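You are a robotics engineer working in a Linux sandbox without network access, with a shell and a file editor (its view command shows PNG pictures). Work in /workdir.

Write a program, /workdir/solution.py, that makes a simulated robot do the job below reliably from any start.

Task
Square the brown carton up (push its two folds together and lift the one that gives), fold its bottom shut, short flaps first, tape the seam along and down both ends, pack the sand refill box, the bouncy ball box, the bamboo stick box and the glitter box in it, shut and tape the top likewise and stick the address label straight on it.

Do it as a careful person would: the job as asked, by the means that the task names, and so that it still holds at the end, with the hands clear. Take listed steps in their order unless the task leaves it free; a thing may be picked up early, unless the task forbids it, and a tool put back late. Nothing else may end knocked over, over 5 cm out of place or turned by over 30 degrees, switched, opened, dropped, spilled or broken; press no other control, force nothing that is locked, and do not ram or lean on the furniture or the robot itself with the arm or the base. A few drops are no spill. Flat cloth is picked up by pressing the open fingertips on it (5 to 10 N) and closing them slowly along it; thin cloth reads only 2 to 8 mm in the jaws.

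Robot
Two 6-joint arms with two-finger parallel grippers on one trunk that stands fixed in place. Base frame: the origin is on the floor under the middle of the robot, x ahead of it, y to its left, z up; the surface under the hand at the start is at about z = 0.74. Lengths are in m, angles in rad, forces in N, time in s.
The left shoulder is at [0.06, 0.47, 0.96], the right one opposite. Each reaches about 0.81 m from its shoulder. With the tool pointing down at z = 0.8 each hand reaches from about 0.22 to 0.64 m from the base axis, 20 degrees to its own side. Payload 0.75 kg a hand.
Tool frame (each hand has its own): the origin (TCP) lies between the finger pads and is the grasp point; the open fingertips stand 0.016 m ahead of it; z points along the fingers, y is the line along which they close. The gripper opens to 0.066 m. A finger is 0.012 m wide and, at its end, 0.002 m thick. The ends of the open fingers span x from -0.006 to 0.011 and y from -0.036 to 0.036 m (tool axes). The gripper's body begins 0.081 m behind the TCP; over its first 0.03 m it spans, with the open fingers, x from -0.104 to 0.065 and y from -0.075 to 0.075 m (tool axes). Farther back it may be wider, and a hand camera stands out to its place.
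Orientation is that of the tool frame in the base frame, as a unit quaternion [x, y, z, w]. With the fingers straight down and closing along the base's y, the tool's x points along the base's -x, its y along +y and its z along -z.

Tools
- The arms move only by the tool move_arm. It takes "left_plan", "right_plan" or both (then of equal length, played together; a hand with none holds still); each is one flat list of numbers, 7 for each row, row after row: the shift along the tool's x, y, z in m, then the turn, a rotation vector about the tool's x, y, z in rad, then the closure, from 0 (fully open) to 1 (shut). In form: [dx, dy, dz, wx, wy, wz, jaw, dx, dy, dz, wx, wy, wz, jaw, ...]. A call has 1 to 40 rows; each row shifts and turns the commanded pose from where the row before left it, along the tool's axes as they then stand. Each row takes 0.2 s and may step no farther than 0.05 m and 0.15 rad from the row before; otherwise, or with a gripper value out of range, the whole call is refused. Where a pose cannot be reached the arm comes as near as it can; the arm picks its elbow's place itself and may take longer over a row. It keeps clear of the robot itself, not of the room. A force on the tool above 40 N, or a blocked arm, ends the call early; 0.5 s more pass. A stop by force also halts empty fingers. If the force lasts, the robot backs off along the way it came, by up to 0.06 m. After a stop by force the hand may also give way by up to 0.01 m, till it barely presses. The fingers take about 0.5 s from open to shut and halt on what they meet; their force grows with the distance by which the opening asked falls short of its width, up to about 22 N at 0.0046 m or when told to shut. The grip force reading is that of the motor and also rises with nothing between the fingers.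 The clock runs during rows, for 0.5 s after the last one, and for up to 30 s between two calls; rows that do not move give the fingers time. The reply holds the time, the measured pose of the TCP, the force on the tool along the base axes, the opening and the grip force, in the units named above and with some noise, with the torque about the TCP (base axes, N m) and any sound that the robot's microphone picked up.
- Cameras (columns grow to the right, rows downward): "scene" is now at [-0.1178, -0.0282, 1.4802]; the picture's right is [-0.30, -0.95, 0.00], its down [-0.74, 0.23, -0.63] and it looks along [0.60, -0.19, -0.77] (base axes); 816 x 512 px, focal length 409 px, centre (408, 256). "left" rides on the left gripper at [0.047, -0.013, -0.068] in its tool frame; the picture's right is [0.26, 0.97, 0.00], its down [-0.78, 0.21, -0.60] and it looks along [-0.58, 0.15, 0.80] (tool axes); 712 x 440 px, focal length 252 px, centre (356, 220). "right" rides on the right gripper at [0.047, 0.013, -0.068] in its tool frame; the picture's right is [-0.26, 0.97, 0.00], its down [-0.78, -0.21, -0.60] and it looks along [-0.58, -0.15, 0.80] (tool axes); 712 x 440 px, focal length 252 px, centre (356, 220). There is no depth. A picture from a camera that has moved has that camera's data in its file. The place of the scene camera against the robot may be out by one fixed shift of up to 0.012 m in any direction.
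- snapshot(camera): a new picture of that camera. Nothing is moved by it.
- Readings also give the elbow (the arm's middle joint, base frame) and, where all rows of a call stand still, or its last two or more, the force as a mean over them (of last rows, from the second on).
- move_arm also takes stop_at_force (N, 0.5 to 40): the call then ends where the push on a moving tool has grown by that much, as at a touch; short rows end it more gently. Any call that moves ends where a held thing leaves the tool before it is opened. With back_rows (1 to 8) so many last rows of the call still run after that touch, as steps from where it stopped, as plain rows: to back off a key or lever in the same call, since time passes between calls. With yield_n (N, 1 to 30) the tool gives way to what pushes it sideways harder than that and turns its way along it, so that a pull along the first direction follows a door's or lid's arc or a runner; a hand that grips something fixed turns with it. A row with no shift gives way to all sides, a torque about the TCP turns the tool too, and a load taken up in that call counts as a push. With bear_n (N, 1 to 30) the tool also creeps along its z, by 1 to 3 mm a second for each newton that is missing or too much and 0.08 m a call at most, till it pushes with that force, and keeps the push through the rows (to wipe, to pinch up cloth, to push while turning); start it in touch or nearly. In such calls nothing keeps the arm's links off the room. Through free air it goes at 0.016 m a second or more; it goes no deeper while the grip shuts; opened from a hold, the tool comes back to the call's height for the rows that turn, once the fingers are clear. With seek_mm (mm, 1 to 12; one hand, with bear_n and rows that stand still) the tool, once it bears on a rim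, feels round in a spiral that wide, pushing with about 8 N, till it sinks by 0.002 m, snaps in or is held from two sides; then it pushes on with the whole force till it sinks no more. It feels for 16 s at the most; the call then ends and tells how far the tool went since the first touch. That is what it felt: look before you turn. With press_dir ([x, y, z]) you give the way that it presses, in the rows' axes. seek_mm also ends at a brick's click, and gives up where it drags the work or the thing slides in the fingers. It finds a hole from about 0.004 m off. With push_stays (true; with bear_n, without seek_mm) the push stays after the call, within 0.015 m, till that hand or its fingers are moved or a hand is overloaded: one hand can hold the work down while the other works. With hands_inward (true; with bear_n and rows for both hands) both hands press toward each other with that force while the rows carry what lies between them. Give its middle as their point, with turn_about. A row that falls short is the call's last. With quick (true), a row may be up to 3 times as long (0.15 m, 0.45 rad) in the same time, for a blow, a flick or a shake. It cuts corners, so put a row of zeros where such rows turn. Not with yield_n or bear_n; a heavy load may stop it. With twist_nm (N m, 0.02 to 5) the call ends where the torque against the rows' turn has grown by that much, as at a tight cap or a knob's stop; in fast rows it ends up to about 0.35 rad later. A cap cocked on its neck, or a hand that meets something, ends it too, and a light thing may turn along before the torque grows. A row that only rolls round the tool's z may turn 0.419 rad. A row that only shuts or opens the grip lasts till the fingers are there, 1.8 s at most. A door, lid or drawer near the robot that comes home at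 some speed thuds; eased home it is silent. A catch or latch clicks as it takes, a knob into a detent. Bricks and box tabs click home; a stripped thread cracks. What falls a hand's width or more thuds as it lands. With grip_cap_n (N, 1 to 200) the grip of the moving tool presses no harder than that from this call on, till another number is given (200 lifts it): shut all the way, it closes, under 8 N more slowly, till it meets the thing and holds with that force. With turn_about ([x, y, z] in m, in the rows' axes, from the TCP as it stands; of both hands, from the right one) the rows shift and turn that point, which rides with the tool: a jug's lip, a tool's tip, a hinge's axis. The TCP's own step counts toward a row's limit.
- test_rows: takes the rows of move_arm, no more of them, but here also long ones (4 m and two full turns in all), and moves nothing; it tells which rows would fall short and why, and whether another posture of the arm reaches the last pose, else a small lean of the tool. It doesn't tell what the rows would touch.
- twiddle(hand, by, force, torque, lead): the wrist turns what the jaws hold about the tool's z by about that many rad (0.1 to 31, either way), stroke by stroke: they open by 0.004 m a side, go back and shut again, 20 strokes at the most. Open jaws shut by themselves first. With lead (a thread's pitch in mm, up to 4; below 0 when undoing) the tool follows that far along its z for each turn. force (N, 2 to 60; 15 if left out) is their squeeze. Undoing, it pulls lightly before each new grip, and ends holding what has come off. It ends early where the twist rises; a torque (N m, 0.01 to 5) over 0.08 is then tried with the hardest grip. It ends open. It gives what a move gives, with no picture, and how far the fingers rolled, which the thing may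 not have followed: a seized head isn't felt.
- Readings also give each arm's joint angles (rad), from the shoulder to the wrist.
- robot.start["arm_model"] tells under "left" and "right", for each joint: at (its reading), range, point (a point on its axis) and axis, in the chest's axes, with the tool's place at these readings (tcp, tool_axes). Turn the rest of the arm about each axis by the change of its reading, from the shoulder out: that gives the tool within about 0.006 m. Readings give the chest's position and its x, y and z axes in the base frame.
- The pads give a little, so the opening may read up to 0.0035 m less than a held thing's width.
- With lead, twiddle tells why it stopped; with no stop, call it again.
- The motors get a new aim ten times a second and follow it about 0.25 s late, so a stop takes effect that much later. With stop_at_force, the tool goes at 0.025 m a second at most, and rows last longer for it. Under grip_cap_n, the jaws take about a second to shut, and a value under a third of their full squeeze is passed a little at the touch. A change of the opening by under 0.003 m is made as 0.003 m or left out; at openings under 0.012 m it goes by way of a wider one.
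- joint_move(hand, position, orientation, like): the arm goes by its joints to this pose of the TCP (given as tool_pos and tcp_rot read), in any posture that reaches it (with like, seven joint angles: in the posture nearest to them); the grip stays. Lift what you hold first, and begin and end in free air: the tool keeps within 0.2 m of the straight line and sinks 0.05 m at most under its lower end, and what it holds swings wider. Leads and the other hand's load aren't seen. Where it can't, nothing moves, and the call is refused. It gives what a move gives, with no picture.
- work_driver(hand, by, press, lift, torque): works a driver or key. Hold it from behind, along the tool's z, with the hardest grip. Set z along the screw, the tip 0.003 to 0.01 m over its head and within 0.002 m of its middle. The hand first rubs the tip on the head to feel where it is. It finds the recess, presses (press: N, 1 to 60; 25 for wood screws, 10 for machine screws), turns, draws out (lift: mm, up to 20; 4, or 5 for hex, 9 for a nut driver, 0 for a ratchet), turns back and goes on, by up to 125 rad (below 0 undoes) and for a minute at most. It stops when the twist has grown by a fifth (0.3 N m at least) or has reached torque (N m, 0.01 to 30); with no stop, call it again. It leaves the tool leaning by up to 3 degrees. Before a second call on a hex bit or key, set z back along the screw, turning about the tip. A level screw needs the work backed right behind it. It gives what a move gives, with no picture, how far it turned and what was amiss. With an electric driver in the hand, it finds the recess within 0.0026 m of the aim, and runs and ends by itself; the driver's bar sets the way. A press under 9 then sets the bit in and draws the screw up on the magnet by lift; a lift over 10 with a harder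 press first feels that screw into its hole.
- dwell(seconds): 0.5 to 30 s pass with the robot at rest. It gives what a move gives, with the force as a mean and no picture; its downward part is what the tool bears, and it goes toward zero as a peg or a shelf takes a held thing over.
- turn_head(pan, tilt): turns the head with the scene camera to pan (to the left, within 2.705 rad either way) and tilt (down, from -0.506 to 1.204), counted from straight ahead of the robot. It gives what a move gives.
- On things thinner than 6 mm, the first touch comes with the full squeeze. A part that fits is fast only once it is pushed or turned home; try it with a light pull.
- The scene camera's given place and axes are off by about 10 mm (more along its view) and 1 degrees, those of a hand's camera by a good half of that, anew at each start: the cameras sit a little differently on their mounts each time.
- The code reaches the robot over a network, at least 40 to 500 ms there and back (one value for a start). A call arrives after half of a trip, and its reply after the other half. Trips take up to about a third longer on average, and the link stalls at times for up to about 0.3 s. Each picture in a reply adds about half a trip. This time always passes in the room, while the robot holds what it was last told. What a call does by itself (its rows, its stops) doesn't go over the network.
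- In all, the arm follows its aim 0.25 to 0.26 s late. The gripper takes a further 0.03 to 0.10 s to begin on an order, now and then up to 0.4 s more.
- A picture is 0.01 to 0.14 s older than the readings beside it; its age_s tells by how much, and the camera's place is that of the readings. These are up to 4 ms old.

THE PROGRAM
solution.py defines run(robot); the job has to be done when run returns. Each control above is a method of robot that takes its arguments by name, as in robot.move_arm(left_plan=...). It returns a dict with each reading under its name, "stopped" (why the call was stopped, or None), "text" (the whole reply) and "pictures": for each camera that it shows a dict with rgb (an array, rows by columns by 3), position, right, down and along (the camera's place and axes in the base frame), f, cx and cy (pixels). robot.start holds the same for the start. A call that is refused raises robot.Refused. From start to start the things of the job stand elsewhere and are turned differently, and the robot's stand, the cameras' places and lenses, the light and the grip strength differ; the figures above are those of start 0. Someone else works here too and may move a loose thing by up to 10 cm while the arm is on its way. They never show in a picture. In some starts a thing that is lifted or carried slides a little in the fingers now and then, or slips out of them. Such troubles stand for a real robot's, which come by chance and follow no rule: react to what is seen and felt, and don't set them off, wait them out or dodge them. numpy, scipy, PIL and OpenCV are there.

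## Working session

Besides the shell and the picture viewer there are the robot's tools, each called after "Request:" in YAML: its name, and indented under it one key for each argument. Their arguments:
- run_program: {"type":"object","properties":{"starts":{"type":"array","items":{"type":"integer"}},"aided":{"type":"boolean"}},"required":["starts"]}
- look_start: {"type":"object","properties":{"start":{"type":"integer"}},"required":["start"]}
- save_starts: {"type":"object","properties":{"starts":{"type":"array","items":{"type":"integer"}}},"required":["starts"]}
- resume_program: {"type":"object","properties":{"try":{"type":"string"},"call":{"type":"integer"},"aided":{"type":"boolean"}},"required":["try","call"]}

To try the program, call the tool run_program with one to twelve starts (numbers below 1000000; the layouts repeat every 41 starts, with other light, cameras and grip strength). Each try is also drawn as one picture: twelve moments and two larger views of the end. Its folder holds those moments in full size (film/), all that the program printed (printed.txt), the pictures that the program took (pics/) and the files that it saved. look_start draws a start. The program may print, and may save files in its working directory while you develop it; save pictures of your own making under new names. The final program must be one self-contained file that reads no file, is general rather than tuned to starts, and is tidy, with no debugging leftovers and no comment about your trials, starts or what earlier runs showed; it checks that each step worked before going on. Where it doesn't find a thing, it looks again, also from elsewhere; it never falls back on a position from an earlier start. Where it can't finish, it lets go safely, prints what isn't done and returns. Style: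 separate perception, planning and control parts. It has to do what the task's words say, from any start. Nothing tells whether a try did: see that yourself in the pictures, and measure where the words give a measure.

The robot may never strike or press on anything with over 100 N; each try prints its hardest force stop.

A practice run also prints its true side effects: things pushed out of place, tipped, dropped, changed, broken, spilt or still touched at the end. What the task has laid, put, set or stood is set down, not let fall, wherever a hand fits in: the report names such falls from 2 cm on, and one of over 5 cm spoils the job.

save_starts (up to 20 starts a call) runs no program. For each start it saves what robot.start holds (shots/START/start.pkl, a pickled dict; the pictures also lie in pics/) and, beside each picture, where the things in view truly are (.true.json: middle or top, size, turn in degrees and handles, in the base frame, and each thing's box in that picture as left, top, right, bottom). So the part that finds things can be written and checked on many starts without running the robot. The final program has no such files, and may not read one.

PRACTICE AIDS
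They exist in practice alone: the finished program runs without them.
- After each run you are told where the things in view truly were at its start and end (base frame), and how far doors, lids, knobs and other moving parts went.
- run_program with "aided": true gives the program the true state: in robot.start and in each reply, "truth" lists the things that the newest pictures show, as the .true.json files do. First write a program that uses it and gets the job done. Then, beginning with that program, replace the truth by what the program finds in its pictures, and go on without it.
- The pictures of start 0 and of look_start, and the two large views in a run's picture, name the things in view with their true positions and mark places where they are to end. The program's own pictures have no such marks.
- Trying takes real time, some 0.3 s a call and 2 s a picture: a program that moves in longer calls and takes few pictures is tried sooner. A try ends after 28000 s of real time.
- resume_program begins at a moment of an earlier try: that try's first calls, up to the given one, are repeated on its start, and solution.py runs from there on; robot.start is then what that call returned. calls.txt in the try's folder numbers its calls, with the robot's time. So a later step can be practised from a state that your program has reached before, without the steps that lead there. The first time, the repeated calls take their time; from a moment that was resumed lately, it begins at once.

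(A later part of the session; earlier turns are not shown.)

```bash
cd /workdir && ls && wc -l src/*.py && cat mk.sh && cat src/head.py src/kin.py src/world.py
```

```text
an1.py
an10.py
an11.py
an12.py
an13.py
an14.py
an15.py
an2.py
an3.py
an4.py
an5.py
an6.py
an7.py
an8.py
an9.py
arms.pkl
bx.sh
c1.py
cam.py
data.py
last.py
lay.py
lg.sh
mall.sh
mk.sh
mock.py
mont.py
old
p1.py
p2.py
p3.py
p4.py
p5.py
p6.py
pics
q1.py
q2.py
q3.py
q4.py
q5.py
r1.py
r2.py
r3.py
r4.py
rp.py
runs
shots
solution.py
src
src_before_bend
src_roll
start0
stiff.pkl
t1.py
t2.py
t3.py
t4.py
t5.py
tp.py
v
   250 src/ctl.py
   216 src/dev.py
    20 src/head.py
   563 src/job.py
   167 src/kin.py
   131 src/plan.py
   568 src/see.py
   438 src/ways.py
   133 src/world.py
  2486 total
#!/bin/bash
# ./mk.sh final | ./mk.sh dev "resume=['049_start12'], stop=5"
cd /workdir; P="src/head.py src/kin.py src/world.py src/see.py src/plan.py src/ways.py src/ctl.py src/job.py"
if [ "$1" = final ]; then cat $P > solution.py; else cat $P src/dev.py $3 > solution.py; echo "CFG.update($2)" >> solution.py; fi
python3 -c "import solution"
"""Erects, tapes, packs, shuts and labels a carton with two arms.

Parts: geometry and kinematics, a model of the things, perception, planning, control, and the job itself.
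Lengths are in m, forces in N; angles are in rad, except those of flaps, leans and the gun's pitch (degrees).
"""
from contextlib import suppress
from functools import partial
from itertools import product

import cv2
import numpy as np
from scipy.ndimage import map_coordinates
from scipy.optimize import least_squares
from scipy.spatial.transform import Rotation


class Trouble(Exception):
    """A step cannot be done as planned."""


# ---------------------------------------------------------------- geometry

EX, EY, EZ = np.eye(3)
rad, deg = np.radians, np.degrees


def vec(*v):
    return np.array(v, float)


def unit(v):
    v = np.asarray(v, float)
    return v / np.linalg.norm(v)


def turn(w):
    """Rotation matrix of a rotation vector."""
    return cv2.Rodrigues(np.asarray(w, float))[0]


def turn_of(R):
    """Rotation vector of a rotation matrix."""
    axis = 0.5 * vec(R[2, 1] - R[1, 2], R[0, 2] - R[2, 0], R[1, 0] - R[0, 1])
    sine, cosine = np.linalg.norm(axis), (np.trace(R) - 1) / 2
    if cosine < -0.99:
        return Rotation.from_matrix(R).as_rotvec()
    return axis * np.arctan2(sine, cosine) / max(sine, 1e-12)


def rot_x(a):
    c, s = np.cos(a), np.sin(a)
    return np.array([[1, 0, 0], [0, c, -s], [0, s, c]])


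def rot_y(a):
    c, s = np.cos(a), np.sin(a)
    return np.array([[c, 0, s], [0, 1, 0], [-s, 0, c]])


def rot_z(a):
    c, s = np.cos(a), np.sin(a)
    return np.array([[c, -s, 0], [s, c, 0], [0, 0, 1]])


def wrap(a, period=2 * np.pi):
    return (a + period / 2) % period - period / 2


def pose(p=(0, 0, 0), R=None):
    T = np.eye(4)
    T[:3, 3] = p
    if R is not None:
        T[:3, :3] = R
    return T


def inv(T):
    return pose(-T[:3, :3].T @ T[:3, 3], T[:3, :3].T)


def apply(T, points):
    return np.asarray(points, float) @ T[:3, :3].T + T[:3, 3]


def shifted(T, d):
    return pose(T[:3, 3] + d, T[:3, :3])


def level(x, y, z, yaw):
    return pose((x, y, z), rot_z(yaw))


def yaw_of(T):
    return np.arctan2(T[1, 0], T[0, 0])


def cross(a, b):
    return vec(a[1] * b[2] - a[2] * b[1], a[2] * b[0] - a[0] * b[2], a[0] * b[1] - a[1] * b[0])


def axes(z, y):
    """Tool axes with the fingers along z, closing as nearly as possible along y."""
    z = unit(z)
    y = unit(np.asarray(y, float) - z * np.dot(y, z))
    return np.column_stack([cross(y, z), y, z])


def blend(A, B, s):
    R = A[:3, :3] @ turn(s * turn_of(A[:3, :3].T @ B[:3, :3]))
    return pose(A[:3, 3] + s * (B[:3, 3] - A[:3, 3]), R)


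def gap(A, B):
    """Distance and angle between two poses."""
    c = (np.trace(A[:3, :3].T @ B[:3, :3]) - 1) / 2
    return np.linalg.norm(B[:3, 3] - A[:3, 3]), np.arccos(np.clip(c, -1, 1))


def steps(A, B, shift=0.03, angle=0.12):
    """Poses on the straight way from A to B, A left out."""
    d, a = gap(A, B)
    n = int(max(1, np.ceil(d / shift), np.ceil(a / angle)))
    return [blend(A, B, (i + 1) / n) for i in range(n)]


def through(poses, shift=0.03, angle=0.12):
    """Poses on the straight ways from each pose to the next, the first left out."""
    return [T for A, B in zip(poses, poses[1:]) for T in steps(A, B, shift, angle)]


# -------------------------------------------------------------- kinematics

HANDS = ("left", "right")
SIDE = {"left": 1, "right": -1}
JAW_SPAN, TIP = 0.066, 0.016
SHOULDER = {"left": vec(0.06, 0.47, 0.96), "right": vec(0.06, -0.47, 0.96)}
JOINT_SIGN = {"left": vec(-1, 1, 1, -1, 1, -1), "right": np.ones(6)}
JOINT_LOW = vec(-3.05, -1.81, 0.04, -3.05, -1.83, -3.05)
JOINT_HIGH = vec(3.05, 1.22, 3.10, 3.05, 2.19, 3.05)
UPPER_ARM, FOREARM, HAND = vec(0.05955, 0, 0.3), 0.3, 0.1997
FLANGE = np.array([[0.0, 0, 1], [0, 1, 0], [-1, 0, 0]])


def joints_of(reading, hand):
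    return np.delete(np.array(reading[hand + "_joint angles"], float), 2) * JOINT_SIGN[hand]


def chain(hand, q):
    """Tool pose, elbow, wrist and the six joint axes for joint angles q."""
    R1 = rot_z(q[0])
    R2 = R1 @ rot_y(q[1])
    elbow = SHOULDER[hand] + R2 @ UPPER_ARM
    R3 = R2 @ rot_y(q[2] - np.pi / 2)
    wrist = elbow + FOREARM * R3[:, 0]
    R4 = R3 @ rot_x(q[3])
    R5 = R4 @ rot_y(q[4])
    T = pose(wrist + HAND * R5[:, 0], R5 @ rot_x(q[5]) @ FLANGE)
    return T, elbow, wrist, np.array([EZ, R1[:, 1], R1[:, 1], R3[:, 0], R4[:, 1], R5[:, 0]])


def forward(hand, q):
    return chain(hand, q)[0]


def postures(hand, T, margin=0.03):
    """All elbow-up joint solutions for a tool pose that keep within the joints' ranges."""
    w = T[:3, 3] - HAND * T[:3, 2] - SHOULDER[hand]
    upper, r, d = np.linalg.norm(UPPER_ARM), np.hypot(w[0], w[1]), np.linalg.norm(w)
    if not 0.1 < d < upper + FOREARM - 0.002:
        return []
    lean = np.arctan2(UPPER_ARM[0], UPPER_ARM[2])
    at_shoulder = np.arccos((upper ** 2 + d ** 2 - FOREARM ** 2) / (2 * upper * d))
    at_elbow = np.arccos((upper ** 2 + FOREARM ** 2 - d ** 2) / (2 * upper * FOREARM))
    arm = [np.arctan2(w[1], w[0]), np.arctan2(r, w[2]) - at_shoulder - lean, np.pi - at_elbow + lean]
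    M = (rot_z(arm[0]) @ rot_y(arm[1] + arm[2] - np.pi / 2)).T @ T[:3, :3] @ FLANGE.T
    found = []
    for s in (1, -1):
        q = vec(*arm, np.arctan2(s * M[1, 0], -s * M[2, 0]), s * np.arccos(np.clip(M[0, 0], -1, 1)),
                np.arctan2(s * M[0, 1], s * M[0, 2]))
        if np.all(q > JOINT_LOW + margin) and np.all(q < JOINT_HIGH - margin):
            found.append(q)
    return found


def inverse(hand, T, near, margin=0.03):
    """The joint solution nearest to `near`, or None."""
    return min(postures(hand, T, margin), key=lambda q: np.abs(q - near).sum(), default=None)


# ------------------------------------------------------- model of the things

TABLE, STAND = 0.74, 0.833
BOARD, FLAP = 0.0035, 0.07
LONG, WIDE, HIGH = 0.1, 0.07, 0.0505  # half the carton's inner sizes
ON_FLAPS, ON_BOTTOM = TABLE + HIGH + FLAP, TABLE + HIGH + BOARD / 2  # height of the standing carton's middle
SHORT_FLAPS, LONG_FLAPS = [0, 2], [1, 3]
SAND, BALL, BAMBOO, GLITTER = "sand refill box", "bouncy ball box", "bamboo stick box", "glitter box"
BOX_SIZES = {SAND: (0.08, 0.05, 0.036), BALL: (0.08, 0.05, 0.034), BAMBOO: (0.074, 0.044, 0.03),
             GLITTER: (0.07, 0.046, 0.032)}
LABEL_HALF, LABEL_Z = vec(0.057, 0.038, 0), 0.815
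ROLLER, ROLLER_RADIUS = vec(0.235, -0.0335, 0), 0.012  # in the gun's frame, whose origin is the handle's middle
GUN_Z, GUN_PINCH = 0.769, vec(0.05, 0, 0.004)
GUN_GRIP = pose(GUN_PINCH, axes((np.sin(rad(40)), 0, -np.cos(rad(40))), -EY))
GUN_BALLS = np.array([[-0.045, 0, 0, 0.02], [0.0, 0, 0, 0.02], [0.05, 0, 0, 0.02], [0.12, 0.02, 0, 0.04],
                      [0.15, 0.03, 0, 0.04], [0.18, -0.015, 0, 0.035], [0.225, -0.025, 0, 0.028]])
CORNERS = np.array(list(product((-1, 1), repeat=3)), float)


def block(frame, low, high):
    """A box-shaped obstacle between two corners in a frame: the way into its own frame, and its half sizes."""
    low, high = np.array(low, float), np.array(high, float)
    packed = inv(frame @ pose((low + high) / 2))
    packed[3, :3] = (high - low) / 2
    return packed


class Box:
    """A box that lies on a face; x runs along its length and z points up."""

    def __init__(self, frame, size):
        self.frame, self.size = frame, np.array(size, float)

    def corners(self):
        return apply(self.frame, CORNERS * self.size / 2)

    def block(self):
        return block(self.frame, -self.size / 2, self.size / 2)


class Carton:
    """The carton. Its frame lies in the tube's middle, x along the long walls and z toward the near or upper end.

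    `skew` is the angle between the long walls and the end walls. `flaps` holds how far the flaps of the +x, +y, -x
    and -y wall are folded inward, first at the +z end and then at the other.
    """

    LYING = np.column_stack([EY, -EZ, -EX])

    def __init__(self, frame, skew=np.pi / 2, flaps=None):
        self.frame, self.skew = frame, skew
        self.flaps = np.zeros((2, 4)) if flaps is None else np.array(flaps, float)

    @staticmethod
    def lying_on(ground, skew):
        """The carton on its long wall, whose middle is at `ground`; y there points to the lower fold."""
        return Carton(ground @ pose((0, -WIDE * np.cos(skew), BOARD + WIDE * np.sin(skew)), Carton.LYING), skew)

    def lies(self):
        return self.frame[2, 2] < 0.5

    def ground(self):
        return self.frame @ inv(Carton.lying_on(np.eye(4), self.skew).frame)

    def rim(self):
        return self.frame @ pose(HIGH * EZ)

    def with_flaps(self, short=None, long=None):
        """The same carton with the flaps at its +z end at other angles."""
        flaps = self.flaps.copy()
        for first, angle in enumerate((short, long)):
            if angle is not None:
                flaps[0, first::2] = angle
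        return Carton(self.frame, self.skew, flaps)

    def panels(self):
        """The eight corners of each wall and flap."""
        slant, found = vec(np.cos(self.skew), np.sin(self.skew), 0), []
        walls = [(LONG * EX, WIDE * slant, cross(slant, EZ), HIGH - BOARD), (WIDE * slant, LONG * EX, EY, HIGH)]
        for k, sign in enumerate((1, 1, -1, -1)):
            middle, along, out, hinge = walls[k % 2]
            middle, out = sign * (middle + out * BOARD / 2), sign * out
            found.append(middle + CORNERS @ np.array([along, out * BOARD / 2, hinge * EZ]))
            for end, angle in zip((EZ, -EZ), rad(self.flaps[:, k])):
                reach, face = end * np.cos(angle) - out * np.sin(angle), out * np.cos(angle) + end * np.sin(angle)
                spans = np.array([along - 0.002 * unit(along), face * BOARD / 2, reach * FLAP / 2])
                found.append(middle + hinge * end + reach * FLAP / 2 + CORNERS @ spans)
        return apply(self.frame, np.array(found))

    def block(self):
        corners = apply(inv(self.frame), self.panels().reshape(-1, 3))
        return block(self.frame, corners.min(axis=0), corners.max(axis=0))


class Room:
    """What is known of the things' places."""

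    def __init__(self):
        self.carton, self.boxes, self.gun, self.feeder = None, {}, None, None
        self.table_front, self.table_left, self.leaflet_front = 0.26, 0.24, 0.62

    def furniture(self):
        base = np.eye(4)
        return [block(base, (-0.2, -0.7, 0), (0.187, 0.7, STAND)), block(base, (-0.3, -0.04, 0), (-0.115, 0.04, 1.6)),
                *(block(pose(p), (-0.08, -0.08, -0.2), (0.08, 0.08, 0.01)) for p in SHOULDER.values()),
                block(pose((self.leaflet_front, 0, TABLE), rot_y(0.2)), (0, -0.6, 0), (0.4, 0.15, 0.4))]

    def feeder_blocks(self):
        if self.feeder is None:
            return []
        return [block(self.feeder, (-0.034, -0.06, -0.08), (0.086, 0.06, 0.002)),
                block(self.feeder, (-0.058, -0.039, -0.002), (0, 0.039, 0.002))]

    def gun_blocks(self):
        if self.gun is None:
            return []
        return [block(self.gun, (-0.065, -0.018, -0.03), (0.085, 0.018, 0.016)),
                block(self.gun, (0.085, -0.03, -0.03), (0.187, 0.073, 0.03)),
                block(self.gun, (0.187, -0.047, -0.03), (0.248, 0.005, 0.03))]

    def blocks(self, *without):
        """All obstacles but the named ones ("table", "carton", "gun", "feeder" or a box)."""
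        parts = {name: [box.block()] for name, box in self.boxes.items()}
        parts["table"] = [block(np.eye(4), (0.18, -1, 0), (1.2, 0.5, TABLE))]
        parts["gun"], parts["feeder"] = self.gun_blocks(), self.feeder_blocks()
        parts["carton"] = [] if self.carton is None else [self.carton.block()]
        return np.array(self.furniture() + [b for name, part in parts.items() if name not in without for b in part])

    def inside_table(self, points):
        """How far the points keep from the table's near and left edge."""
        return min(points[:, 0].min() - self.table_front, self.table_left - points[:, 1].max())
```

```bash
cd /workdir && cat src/job.py src/dev.py
```

```text
# --------------------------------------------------------------- the job

def near(A, B, distance=0.02, angle=0.2):
    d, a = gap(A, B)
    return d < distance and a < angle


class Job:
    def __init__(self, robot):
        self.rig, self.room = Rig(robot), Room()
        self.eyes = Eyes(robot, self.rig, self.room)
        self.gun_home, self.gun_grip, self.floors = None, GUN_GRIP, {1: 0.0, -1: 0.0}

    def steps(self):
        return [("look round", self.look_round), ("make room", self.park_boxes), ("square the carton up", self.square_up),
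                ("stand the carton up", self.stand_up), ("fold the bottom's short flaps", self.fold_short_flaps),
                ("fold the bottom's long flaps", self.fold_long_flaps), ("tape the bottom", self.tape),
                ("turn the carton over", self.turn_over), ("spread the top flaps", self.spread_flaps),
                ("pack the boxes", self.pack), ("set the carton for shutting", self.set_for_shutting),
                ("fold the top's short flaps", self.fold_short_flaps), ("fold the top's long flaps", self.fold_long_flaps),
                ("tape the top", self.tape), ("stick the label on", self.label), ("take the hands away", self.stand_back)]

    # moving up to the work

    def stand_back(self):
        self.rig.travel(self.room.blocks(), **{hand: aside(self.rig.arms[hand].aim) for hand in HANDS})

    def reach(self, touching, stay=False, **options):
        """Go to the best of each hand's options; a hand without any stands back, unless it is to stay."""
        rest = {} if stay else {hand: aside(self.rig.arms[hand].aim) for hand in HANDS if hand not in options}
        return self.rig.begin(self.room.blocks(), self.room.blocks(*touching), options, rest)

    def reach_carton(self, options_for, touching=("carton",)):
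        """Bring the hands before the carton as it is now. Returns the carton and the keys of the chosen options."""
        for _ in range(4):
            planned = self.room.carton
            keys = self.reach(touching, **options_for(planned))
            carton = self.eyes.carton()
            if near(carton.frame, planned.frame):
                return carton, keys
        raise Trouble("the carton does not keep its place")

    def reach_runs(self, runs_for, touching=("carton",)):
        def options_for(carton):
            return {hand: [(None, run)] for hand, run in zip(HANDS, runs_for(carton)) if run}
        return self.reach_carton(options_for, touching)[0]

    def look_round(self):
        self.eyes.survey(self.stand_back)

    # the boxes

    def move_box(self, name, hands, grips_of, spots, touching=(), rise=0.08):
        """Carry a box to one of the spots and set it down; True if it was held all the way."""
        rig, room = self.rig, self.room
        for _ in range(5):
            box = room.boxes[name]
            merit, hand, grip, held, spot = plan_transfer(box, hands, list(grips_of(box)), spots,
                                                          room.blocks(name, "table"), room.blocks(name, *touching))
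            if merit <= 0.1:
                self.nudge_box(name, list(grips_of(box)), spots)
                continue
            rig.set_jaw(hand, JAW_SPAN)
            self.reach((name, "table"), **{hand: [(None, [lifted(box.frame @ grip, 0.06), box.frame @ grip])]})
            seen = self.eyes.box(name)
            if near(seen.frame, box.frame):
                break
        else:
            raise Trouble(f"the {name} does not keep its place")
        taken = seen.frame @ grip
        rig.go(**{hand: lifted(taken, 0.026)})
        rig.settle(hand)
        rig.go(**{hand: taken}, shift=0.015)
        rig.grip(**{hand: 0})
        rig.go(**{hand: lifted(taken, 0.06)})

        def holding():
            return abs(rig.opening(hand) - box.size[1]) < 0.008

        put = lifted(spot, box.size[2] / 2) @ held
        try:
            if holding():
                del room.boxes[name]
                rig.arms[hand].load = balls_in_hand(held, box_balls(box))
                self.reach(touching, stay=True, **{hand: [(None, [lifted(put, rise), put])]})
                rig.go(**{hand: lifted(put, 0.015)})
                rig.settle(hand)
        except Trouble:
            if holding():
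                raise
        finally:
            room.boxes[name] = box
        carried = holding()
        if carried:
            rig.go(**{hand: lifted(put, 0.001)}, shift=0.007)
            room.boxes[name] = Box(put @ inv(held), box.size)
            rig.grip(**{hand: box.size[1] + 0.012})
            rig.go(**{hand: lifted(put, rise)})
        rig.arms[hand].load = None
        return carried

    def nudge_box(self, name, grips, spots):
        """Slide a box with the fingertips to where it can be gripped."""
        rig, room, box = self.rig, self.room, self.room.boxes[name]
        shifts = sorted((vec(x, y, 0) for x, y in product((-0.03, -0.06, -0.09, 0), (0, 0.04, -0.04, 0.08, -0.08))), key=np.linalg.norm)
        merit, shift = best_place(partial(nudge_merit, room, name, grips, spots), shifts[1:], 0.6)
        if merit <= 0.1:
            raise Trouble(f"the {name} is out of reach")
        options = list(nudge_runs(box, shift))
        hand = max(HANDS, key=lambda h: choose(h, options, room.blocks(name))[0])
        rig.set_jaw(hand, 0)
        run = self.reach((name,), **{hand: options})[hand]
        if near(self.eyes.box(name).frame, box.frame, 0.008):
            rig.go(**{hand: backed(run[0], 0.008)})
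            rig.settle(hand)
            rig.press(hand, run[:1] * 2 + run, vec(0, 0, TIP), -6 * EZ)
            rig.go(**{hand: [lifted(run[-1], 0.012), lifted(run[-1], 0.06)]})
            room.boxes[name] = Box(shifted(box.frame, shift), box.size)
            self.eyes.box(name)

    def park_boxes(self):
        """Set the boxes on the robot's stand, out of the carton's way."""
        room, grips_of = self.room, partial(box_grips, leans=(0, 15, -15, 30, -30), rolls=(0, 14, -14))
        for _ in range(10):
            waiting = [name for name, box in room.boxes.items() if box.frame[2, 3] < STAND]
            if not waiting:
                return
            free = sorted(PARKING, key=lambda spot: any(gap(spot, box.frame)[0] < 0.07 for box in room.boxes.values()))
            spots = [free[0], free[0] @ level(0, 0, 0, np.pi)]
            name = max(waiting, key=lambda n: plan_transfer(room.boxes[n], HANDS, list(grips_of(room.boxes[n])), spots,
                                                            room.blocks(n, "table"), room.blocks(n))[0])
            if not self.move_box(name, HANDS, grips_of, spots, rise=0.05):
                self.stand_back()
                self.eyes.box(name)
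        raise Trouble("the boxes cannot be held")

    def pack(self):
        room, floors = self.room, self.floors
        for name, end in [stack for stack in STACKS if stack[0] in room.boxes]:
            for _ in range(4):
                spot = room.carton.frame @ level(end * 0.046, 0, 2 * BOARD - HIGH + floors[end], np.pi * (end < 0))
                grips_of = lambda box: box_grips(box, leans=(-14,))
                if self.move_box(name, ("right",), grips_of, [spot], ("carton", "table", *BOX_SIZES), rise=0.16 - floors[end]):
                    break
                self.stand_back()
                self.eyes.box(name)
            else:
                raise Trouble(f"the {name} cannot be held")
            floors[end] += room.boxes.pop(name).size[2]
            self.eyes.carton()

    # squaring up

    def place_flat(self):
        """Slide the flat carton to where both hands can get at its folds."""
        rig, room = self.rig, self.room
        merit_of = partial(squeeze_merit, room)
        if merit_of(room.carton.ground()) >= 0.35:
            return
        best, goal = best_place(merit_of, places_round(SQUEEZING_PLACE, TABLE, (0.02, 0.025, 8)), 0.65)
        for _ in range(7):
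            start = room.carton.ground()
            if merit_of(start) >= min(0.35, best - 0.15):
                return
            way, blocks = [start] + through(drag_way(room, start, goal), 0.02, 0.08), room.blocks("carton", "table")
            parts = [(hand, list(drag_runs(way[:max(2, int(share * len(way)))]))) for share in (1, 0.6, 0.3) for hand in HANDS[::-1]]
            hand, options = best_place(lambda part: choose(*part, blocks)[0], parts, 0.4)[1]
            rig.set_jaw(hand, JAW_SPAN)
            run = self.reach(("carton", "table"), **{hand: options})[hand]
            if not near(self.eyes.carton().ground(), start):
                continue
            rig.go(**{hand: lifted(run[0], 0.008)})
            rig.press(hand, run[:1] * 2 + run, vec(0, 0, TIP), -9 * EZ)
            rig.go(**{hand: [lifted(run[-1], 0.012), lifted(run[-1], 0.07)]})
            room.carton = Carton.lying_on(run[-1] @ inv(run[0]) @ start, room.carton.skew)
            self.eyes.carton()

    def squeeze(self, higher):
        """Push the folds together and lift the right one."""
        rig = self.rig
        rig.set_jaw("left", JAW_SPAN)
        rig.set_jaw("right", JAW_SPAN)
        ground = self.reach_runs(lambda c: squeeze_runs(c.ground()), ("carton", "table")).ground()
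        left, right = partial(poke, ground, "left"), partial(poke, ground, "right")

        def tips():
            return [apply(inv(ground) @ rig.pose(hand), (-0.006, 0, TIP)) for hand in HANDS]

        rig.go(left=left(0.11, 0.012), right=right(-0.254, 0.016))
        rig.settle(*HANDS)
        rig.go(left=left(0.11, -0.006), right=right(-0.254, -0.003), shift=0.006)
        low, high = tips()[0][2] - 0.0055, tips()[1][2] + 0.005 + higher
        rig.go(left=left(0.11, low), right=right(-0.254, high))
        rig.settle("right", within=0.001)
        for k in range(7):
            y = -0.212 + 0.006 * k
            rig.go(left=left(0.102 - 0.002 * k, low), right=right(y, high), shift=0.008)
            if max(np.linalg.norm(rig.force(hand)) for hand in HANDS) > 27:
                break
        began = tips()[1][1]

        def rising(skew, share):
            return right(began + 2 * WIDE * (1 - np.cos(rad(skew))) + share * (y - began),
                         high + 2 * WIDE * np.sin(rad(skew)) - 0.005)

        rig.go(right=[rising(*k) for k in ((4, 1), (8, 1), (14, 0.95), (22, 0.85), (30, 0.7))], shift=0.004)
        stop = tips()[0][1]
        if self.eyes.carton(skews=rad((2, 18, 32, 46)).tolist()).skew < rad(15):
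            rig.go(left=left(stop + 0.02, 0.04), right=right(-0.26, 0.08))
            return
        ground = ground @ pose((0, stop - WALL, 0))
        for skew in (48, 60, 70, 78):
            rig.go(left=poke(ground, "left", WALL - 0.004, low - 0.001, 17 + 0.46 * (skew - 30)),
                   right=bend(ground, skew, -0.009), shift=0.012)
        rig.go(right=[bend(ground, 60, 0.005), bend(ground, 45, 0.02)])
        rig.go(left=poke(ground, "left", WALL + 0.025, 0.03, 35))
        self.eyes.carton(skews=rad((2, 18, 32, 46)).tolist())

    def bend_over(self, seconds):
        """Bend the carton beyond square, so that it springs back to square."""
        rig = self.rig
        rig.set_jaw("left", JAW_SPAN)
        rig.set_jaw("right", ASTRIDE)
        carton, keys = self.reach_carton(lambda c: bending_options(c.ground(), deg(c.skew)), ("carton", "table"))
        ground, first = carton.ground(), deg(carton.skew)
        stop, astride = partial(stop_at_fold, ground), partial(straddle, ground, keys["right"])

        def swing(skews, *pushes):
            """Take the fold through the skews while pushing along the end wall."""
            forces = [push * ground[:3, :3] @ rot_x(-rad(skew)) @ EY
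                      for skew, push in zip(skews, np.interp(skews, np.sort(skews[[0, -1]]), pushes))]
            rig.press("right", [astride(skew) for skew in skews], vec(0, 0, TIP), forces)

        rig.go(left=stop(0, 0.012), right=backed(astride(first), 0.012))
        rig.settle(*HANDS)
        rig.go(left=stop(-0.001, -0.001), right=astride(first), shift=0.006)
        swing(np.linspace(first, 60, 8), 4, 9)
        swing(np.linspace(60, 93, 8), 9, 10)
        rig.go(left=[stop(0.02, 0.015), stop(0.05, 0.03), stop(0.13, 0.07)])
        swing(np.linspace(93, OVER_BENT, 10), 10, 7)
        rig.wait(seconds)
        swing(np.linspace(OVER_BENT, 88, 10), 0, 5)
        rig.go(right=backed(astride(84), 0.04), shift=0.012)
        self.room.carton = Carton.lying_on(ground, rad(88))
        self.eyes.carton(skews=rad((40, 72, 88, 104)).tolist())

    def square_up(self):
        for higher in (0, -0.002, 0.002, -0.001, 0.001):
            if self.room.carton.skew > rad(12):
                break
            self.place_flat()
            self.squeeze(higher)
        for seconds in (18, 15, 30):
            if not rad(12) < self.room.carton.skew < rad(81):
                break
            self.bend_over(seconds)
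        if self.room.carton.skew < rad(74):
            raise Trouble("the carton does not come square")

    # carrying the carton

    def carry(self, clamps_for):
        rig = self.rig
        rig.set_jaw("left", JAW_SPAN)
        rig.set_jaw("right", JAW_SPAN)
        planned = {}

        def options_for(carton):
            planned.update(clamps_for(carton))
            return planned

        carton, keys = self.reach_carton(options_for, ("carton", "table"))
        fresh = clamps_for(carton)
        left, right = (fresh[h][[key for key, _ in planned[h]].index(keys[h])][0] for h in HANDS)
        rig.go(left=left.before[1], right=right.before[1])
        rig.settle(*HANDS)
        rig.go(left=left.run[0], right=right.run[0], shift=0.006)
        rig.go(left=left.run[1:], right=right.run[1:], shift=0.03, angle=0.14)
        rig.go(left=left.after[0], right=right.after[0], shift=0.008)
        rig.go(left=left.after[1], right=right.after[1])

    def shutting_place(self, height):
        merit, place = best_place(partial(shutting_merit, self.room), places_round(SHUTTING_PLACE, height, (0.012, 0.02, 4)))
        if merit <= 0:
            raise Trouble("there is no place at which to shut the carton")
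        return place

    def stand_up(self):
        place = self.shutting_place(ON_FLAPS)
        self.carry(partial(standing_up, place=place))
        self.room.carton = Carton(place)
        if not near(self.eyes.carton().frame, place, 0.04, 0.3):
            raise Trouble("the carton does not stand")
        for _ in range(3):
            off = np.pi / 2 - self.room.carton.skew
            if abs(off) < rad(6):
                return
            self.carry(partial(shearing, place=place, beyond=np.sign(off) * rad(25) + 0.8 * off, rows=25))
            self.room.carton = Carton(place)
            self.eyes.carton()

    def turn_over(self):
        merit, place = best_place(partial(packing_merit, self.room), places_round(PACKING_PLACE, ON_BOTTOM, (0.012, 0.02, 6)), 0.5)
        if merit <= 0:
            raise Trouble("there is no place at which to pack the carton")
< truncated lines 308-561 >
...ot.Refused) as why:
            print(f"Stopped, because {why}. Not done: {', '.join(name for name, _ in todo[i:])}.")
            return


# ================================================================ development only
import os, json, pickle, signal, threading, builtins, time, traceback
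np.set_printoptions(precision=3, suppress=True, linewidth=200)
MOCK = 'MOCK' in os.environ
CFG = dict(resume=None, stop=None, watch=3000, truth=False, rescue=False, verbose=(), keep=False, extra=False)
def print(*a, **k):
    if MOCK: builtins.print(*a, **k)
    else:
        with open('log.txt', 'a') as f: builtins.print(*a, **k, file=f)
import sys, types
if __name__ != 'solution':
    _m = sys.modules['solution'] = types.ModuleType('solution')
    for _k, _v in list(globals().items()):
        if isinstance(_v, type) and _v.__module__ == __name__: _v.__module__ = 'solution'; setattr(_m, _k, _v)
def watchdog(seconds):
    def bark(*a): raise SystemError('watchdog')
    signal.signal(signal.SIGALRM, bark); signal.alarm(int(seconds))
    t = threading.Timer(seconds + 30, lambda: os._exit(3)); t.daemon = True; t.start()
OFFS = {12: ((16,-1,-12,-50,15,25), (-14,0,-7,31,20,4)), 21: ((11,-9,5,-67,-28,-71), (8,-13,26,13,-66,30)), 24: ((-9,8,-17,41,20,-82), (-13,-4,1,24,4,24))}
def which(robot):
    p = vec(*robot.start['left_tool_pos'])
    for n in range(200):
        f = f'/workdir/shots/{n}/start.pkl'
        if os.path.exists(f) and np.linalg.norm(pickle.load(open(f, 'rb'))['left_tool_pos'] - p) < 0.002: return n
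def mm(v): return '[' + ' '.join('%.0f' % x for x in np.ravel(v) * 1000) + ']'
def nn(v): return '[' + ' '.join('%.0f' % x for x in np.ravel(v)) + ']'
def describe(c):
    F = c.frame
    return 'at%s yaw%.0f up%.2f th%.0f fl%s%s' % (mm(F[:3, 3]), deg(yaw_of(F)), F[2, 2], deg(c.skew), nn(c.flaps[0]), '' if np.abs(c.flaps[1]).max() < 4 or c.flaps[1].min() > 86 else nn(c.flaps[1]))
WALLS = ('left', 'front', 'right', 'back')
def true_carton(things, flipped=False, skew=None, flaps=None):
    D = {t['name']: t for t in things if t['name'].startswith('brown carton') and 'inside' not in t['name']}
    th = [t['now'] if 'back' not in k else 180 - t['now'] for k, t in D.items() if k.endswith('wall')]
    th = rad(th[0]) if th else skew
    fl = np.zeros((2, 4)) if flaps is None else np.array(flaps)
    if flipped: fl = fl[::-1][:, [0, 3, 2, 1]]
    names = []
    for k, w in enumerate(WALLS):
        names.append('brown carton' + ('' if w == 'front' else f' {w} wall'))
        for e, end in enumerate(('bottom', 'top')):
            names.append(f'brown carton {w} {end} flap')
            if names[-1] in D: fl[e, k] = D[names[-1]]['now']
    M = Carton(np.eye(4), th, fl).panels().mean(axis=1)
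    P = np.array([m for m, n in zip(M, names) if n in D]); Q = np.array([D[n]['centre'] for n in names if n in D])
    if len(P) < 3: return None
    R = Rotation.align_vectors(Q - Q.mean(0), P - P.mean(0))[0].as_matrix(); F = pose(Q.mean(0) - R @ P.mean(0), R)
    if F[2, 2] < -0.5: F, fl = F @ pose(R=rot_x(np.pi)), fl[::-1][:, [0, 3, 2, 1]]
    return Carton(F, th, fl)
def true_box(t):
    F = level(*t['centre'], rad(t['yaw'] + 90)); return Box(F, BOX_SIZES[t['name']])
def true_gun(t): return level(*t['handles'][0], rad(t['yaw']))
def true_label(t):
    yaw = wrap(rad(t['yaw'] + 90), np.pi); return level(*t['centre'], yaw)
class Spy:
    def __init__(s, robot): s.r, s.n, s.start, s.Refused, s.t, s.pics = robot, 0, robot.start, robot.Refused, robot.start.get('t', 0), 0
    def __getattr__(s, k):
        def call(**kw):
            s.n += 1
            o = getattr(s.r, k)(**kw); s.last = o; s.t = o.get('t', s.t); s.pics += k == 'snapshot'
            if k == 'snapshot' and not MOCK:
                pic = o['pictures'][kw['camera']]; job = s.job
                rec = dict(camera=kw['camera'], n=s.n, step=s.step, tag=[f.name for f in traceback.extract_stack()][-7:-1], reading={a: b for a, b in {**job.rig.reading, **o}.items() if a not in ('pictures', 'text')}, loads={h: job.rig.arms[h].load for h in HANDS}, pic={a: b for a, b in pic.items() if a != 'rgb'},
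                           room=job.room.__dict__, offsets={h: job.rig.arms[h].offset for h in HANDS}, jpg=cv2.imencode('.png', np.asarray(pic['rgb']))[1] if CFG['keep'] else None)
                with open('looks.pkl', 'ab') as f: pickle.dump(rec, f)
            for l in o.get('text', '').split('\n'):
                if 'heard' in l and not MOCK: print('   t%.1f' % s.t, l)
            if 'out of reach' in o.get('text', ''): print('   t%.1f' % s.t, [l[:200] for l in o['text'].split('\n') if 'out of reach' in l])
            if o.get('stopped'): print('   t%.1f STOP' % s.t, o['stopped'][:110])
            return o
        return call
def hands(rig):
    return ' '.join('%s%se%sF%so%.0f' % (h[0], mm(apply(rig.pose(h), (0, 0, TIP))), mm(rig.pose(h)[:3, 3] - rig.aim(h)[:3, 3]), nn(rig.force(h)), rig.opening(h) * 1000) for h in HANDS)
def BOUNDS(n): return pickle.load(open('/workdir/v/bounds.pkl', 'rb'))[n]
class TruthEyes:
    def __init__(s, robot, rig, room): s.robot, s.rig, s.room, s.seen, s.flipped = robot, rig, room, {}, False
    def snap(s, c='scene'):
        o = s.robot.snapshot(camera=c); s.now = o.get('truth') or []; s.seen.update({t['name']: t for t in s.now}); return s.now
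    def survey(s, stand_back):
        n = which(s.robot); room = s.room
        if not MOCK and CFG['stop'] != 1:
            for h, o in zip(HANDS, OFFS[n]): s.rig.set_offset(h, vec(*o) / 1000)
        s.seen = {t['name']: t for c in ('scene', 'left', 'right') for t in json.load(open(f'/workdir/shots/{n}/pics/000_{c}.true.json'))['things']}
        room.carton = true_carton(s.seen.values()); room.boxes = {n: true_box(s.seen[n]) for n in BOX_SIZES if n in s.seen}
        room.feeder = true_label(s.seen['address label']); room.table_front, room.leaflet_front, room.table_left = BOUNDS(n)
        room.carton = Carton.lying_on(level(*room.carton.ground()[:2, 3], TABLE, yaw_of(room.carton.ground())), room.carton.skew)
        stand_back()
        if not MOCK: s.robot.turn_head(pan=-0.15, tilt=1.0); s.snap()
        room.gun = true_gun(s.seen['red tape gun']) if 'red tape gun' in s.seen else level(0.38, min(-0.478, room.carton.frame[1, 3] - 0.3), GUN_Z, 0.1)
        if CFG['stop'] == 1:
            for h in HANDS:
                P = survey_postures(h, room.carton.frame[:3, 3], room.blocks(), s.rig.arms[h].aim)
                for q in P: s.rig.travel(room.blocks(), **{h: q}); s.snap(h)
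                stand_back()
            s.snap()
    def carton(s, skews=(), flaps=()):
        old = s.room.carton
        if MOCK:
            if skews and skews[0] < 0.1: s.room.carton = Carton.lying_on(old.ground(), rad(30))
            return s.room.carton
        if CFG['extra']: s.snap('left'); s.snap('right')
        c = true_carton(s.snap(), old.frame[2, 3] < ON_BOTTOM + 0.02 and old.frame[2, 2] > 0.5, old.skew, old.flaps)
        print('t%.0f' % s.robot.t, 'carton', describe(c), hands(s.rig))
        if c.frame[2, 2] > 0.95: c.frame = level(*c.frame[:3, 3], yaw_of(c.frame))
        elif abs(c.frame[2, 2]) < 0.1: c = Carton.lying_on(level(*c.ground()[:2, 3], TABLE, yaw_of(c.ground())), c.skew)
        s.room.carton = c; return c
    def box(s, name, camera='scene'):
        old = s.room.boxes[name]
        if not MOCK and name in [t['name'] for t in s.snap(camera)]:
            b = true_box(s.seen[name])
            if gap(b.frame, old.frame)[1] > np.pi / 2: b.frame = b.frame @ level(0, 0, 0, np.pi)
            s.room.boxes[name] = b; print('t%.0f' % s.robot.t, name, mm(b.frame[:3, 3]), 'moved', mm(b.frame[:3, 3] - old.frame[:3, 3]), '%.0f' % deg(gap(b.frame, old.frame)[1]))
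        return s.room.boxes[name]
    def gun(s, camera='scene'):
        if not MOCK: s.snap(camera); s.room.gun = true_gun(s.seen['red tape gun'])
        return s.room.gun
    def label(s):
        if not MOCK: s.snap('left')
        return s.room.feeder
    def grip_on_gun(s, grip, over):
        if not MOCK:
            s.snap('right'); g = s.seen['red tape gun']; G = s.rig.pose('right') @ inv(GUN_GRIP)
            print('   gun in hand', mm(G[:3, :3].T @ (g['centre'] - apply(G, [0.0938, 0.0169, 0]))), mm(G[:3, :3].T @ (g['handles'][0] - G[:3, 3])))
        return grip
RealEyes = Eyes
def err(A, B, p=2 * np.pi): return mm((A - B)[:3, 3]) + '%.1f' % deg(wrap(yaw_of(A) - yaw_of(B), p))
class CheckedEyes(RealEyes):
    def view(s, camera, *a):
        v = RealEyes.view(s, camera, *a); t = s.robot.last.get('truth') or []
        s.now = {**getattr(s, 'now', {}), **{a['name']: a for a in t}}; s.cams = getattr(s, 'cams', '') + camera[0]; return v
    def followed(s, name, views, models, find):
        s.sup = -1; m = RealEyes.followed(s, name, views, models, find); s.sup = m.support(views); return m
    def fresh(s): s.now, s.cams, s.t0 = {}, '', time.process_time()
    def head(s): return 't%.0f %s %.1fs sup%.2f' % (s.robot.t, s.cams, time.process_time() - s.t0, s.sup)
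    def survey(s, sb):
        s.fresh(); RealEyes.survey(s, sb); r, T = s.room, s.now
        print('survey', s.cams, mm(s.calibration), mm([r.table_front, r.leaflet_front, r.table_left]), describe(r.carton))
        if T: print('  err', err(r.carton.ground(), true_carton(T.values()).ground()), *[err(A, f(T[k])) for k, A, f in (('red tape gun', r.gun, true_gun), ('address label', r.feeder, true_label)) if k in T], *[err(b.frame, true_box(T[k]).frame, np.pi) for k, b in r.boxes.items() if k in T])
    def carton(s, skews=(), flaps=()):
        s.fresh(); old = s.room.carton; c = None
        try: c = RealEyes.carton(s, skews, flaps)
        except Trouble:
            if not (s.now and CFG['rescue']): raise
        t = true_carton(s.now.values(), old.frame[2, 3] < ON_BOTTOM + 0.02 and old.frame[2, 2] > 0.5, old.skew, old.flaps) if s.now else None
        if t is None:
            if c is None: raise Trouble('lost')
            print(s.head(), 'carton', describe(c)); return c
        A, B = (k and (k.ground() if t.lies() else k.frame) for k in (c, t))
        bad = c is None or np.linalg.norm((A - B)[:2, 3]) > 0.014 or abs(wrap(yaw_of(A) - yaw_of(B))) > rad(5) or abs(c.skew - t.skew) > rad(7) or (len(flaps) and np.abs(c.flaps - t.flaps)[0, flaps].max() > 15)
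        print(s.head(), 'carton', describe(t), 'err', c and err(A, B) + ' th%.0f ' % deg(c.skew - t.skew) + nn(c.flaps[0] - t.flaps[0]), 'BAD' * bool(bad))
        if bad and CFG['rescue']:
            if t.frame[2, 2] > 0.95: t.frame = level(*t.frame[:2, 3], old.frame[2, 3], yaw_of(t.frame))
            elif abs(t.frame[2, 2]) < 0.1: t = Carton.lying_on(level(*t.ground()[:2, 3], TABLE, yaw_of(t.ground())), t.skew)
            s.room.carton = c = t
        return c
    def box(s, name):
        s.fresh(); old = s.room.boxes[name]; b = RealEyes.box(s, name)
        print(s.head(), name[:6], mm(b.frame[:3, 3]), 'moved', err(b.frame, old.frame), 'err', name in s.now and err(b.frame, true_box(s.now[name]).frame, np.pi)); return b
    def gun(s):
        s.fresh(); old = s.room.gun; g = RealEyes.gun(s); print(s.head(), 'gun moved', err(g, old), 'err', 'red tape gun' in s.now and err(g, true_gun(s.now['red tape gun']))); return g
    def label(s):
        s.fresh(); old = s.room.feeder; g = RealEyes.label(s); print(s.head(), 'label moved', err(g, old), 'err', 'address label' in s.now and err(g, true_label(s.now['address label']))); return g
    def grip_on_gun(s, grip, over):
        s.fresh(); new = RealEyes.grip_on_gun(s, grip, over); G = s.rig.pose('right') @ inv(new); g = s.now.get('red tape gun'); e = ''
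        if g:
            c, h = G[:3, :3].T @ (g['centre'] - apply(G, [0.0938, 0.0169, 0])), G[:3, :3].T @ (g['handles'][0] - G[:3, 3])
            e = 'true tilt %.1f (world %d) roller off %s' % (deg(np.arctan2(new[0, 2], -new[2, 2]) + (h[2] - c[2]) / 0.0938), g['tilt'], mm(h + (c - h) * vec(0, 2.5, 2.5)))
        print('t%.0f' % s.robot.t, 'gun in hand: tilt %.1f at' % deg(np.arctan2(new[0, 2], -new[2, 2])), mm(new[:3, 3]), 'o%.0f f%.0f' % (1000 * s.rig.opening('right'), s.rig.reading['right_grasp_force']), e)
        return new
_roll = Taping.roll
def _logged_roll(s, *keys, **k):
    r = _roll(s, *keys, **k)
    if not MOCK: print('t%.0f' % s.rig.robot.t, 'roll', mm(s.key[:2]), nn(s.key[2:]), 'at', mm(s.where()), 'trim', mm(s.trim), 'sh%.0f' % (s.shift * 1000), r)
    return r
Taping.roll = _logged_roll
_play = Rig.play
def _logged_play(s, *a, **k):
    r = _play(s, *a, **k)
    if s.verbose and not MOCK:
        extra = ''
        if s.verbose > 1:
            o = s.robot.snapshot(camera='scene'); c = true_carton(o['truth'], False, np.pi / 2); extra = describe(c) if c else ''
            if s.robot.step == 14: extra = [(t['centre'], t['yaw'], t['tilt'], t['size']) for t in o['truth'] if t['name'] == 'address label']
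        print('  t%.1f' % s.robot.t, hands(s), extra)
    return r
Rig.play, Rig.verbose = _logged_play, 0
_choose = choose
def run(robot):
    global Eyes
    watchdog(CFG['watch']); t0 = time.time()
    Eyes = TruthEyes if CFG['truth'] else CheckedEyes
    robot = Spy(robot); job = robot.job = Job(robot); todo = job.steps(); first = 0; saved = {}
    if CFG['resume'] and not MOCK:
        for run_name in CFG['resume']:
            D = pickle.load(open(f'/workdir/runs/{run_name}/states.pkl', 'rb'))
            miss = {i: abs(d['t'] - robot.t) + 100 * np.abs(d['q'] - joints_of(job.rig.reading, 'left')).max() for i, d in D.items()}
            first = min(miss, key=miss.get)
            if miss[first] < 3: break
        else: raise SystemError('no state')
        saved = {i: d for i, d in D.items() if i <= first}; d = pickle.loads(D[first]['state']); robot.n = D[first]['n'] + robot.n
        for h in HANDS: job.rig.arms[h].__dict__.update(d['arms'][h])
        job.room.__dict__.update(d['room']); job.__dict__.update(d['job']); job.eyes.__dict__.update(d['eyes'])
    for i, (name, step) in enumerate(todo):
        if i < first: continue
        keep = lambda o, *skip: {k: v for k, v in o.__dict__.items() if k not in ('robot', 'rig', 'room', 'eyes')}
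        if not MOCK:
            saved[i] = dict(t=robot.t, n=robot.n, q=joints_of(job.rig.reading, 'left'), state=pickle.dumps(dict(arms={h: a.__dict__ for h, a in job.rig.arms.items()}, room=job.room.__dict__, job=keep(job), eyes=keep(job.eyes))))
            pickle.dump(saved, open('states.pkl', 'wb'))
        print('## %d %s: t%.0f call %d pics %d real %.0f' % (i, name, robot.t, robot.n, robot.pics, time.time() - t0))
        if CFG['stop'] is not None and i >= CFG['stop']: return
        robot.step = i; job.rig.verbose = dict(CFG['verbose']).get(i, 0)
        try: step()
        except (Trouble, robot.Refused) as why:
            print('!! TROUBLE t%.0f' % robot.t, name, why, [f'{f.name}:{f.lineno}' for f in traceback.extract_tb(why.__traceback__)][1:]); return
    print('## done t%.0f call %d real %.0f' % (robot.t, robot.n, time.time() - t0))
```

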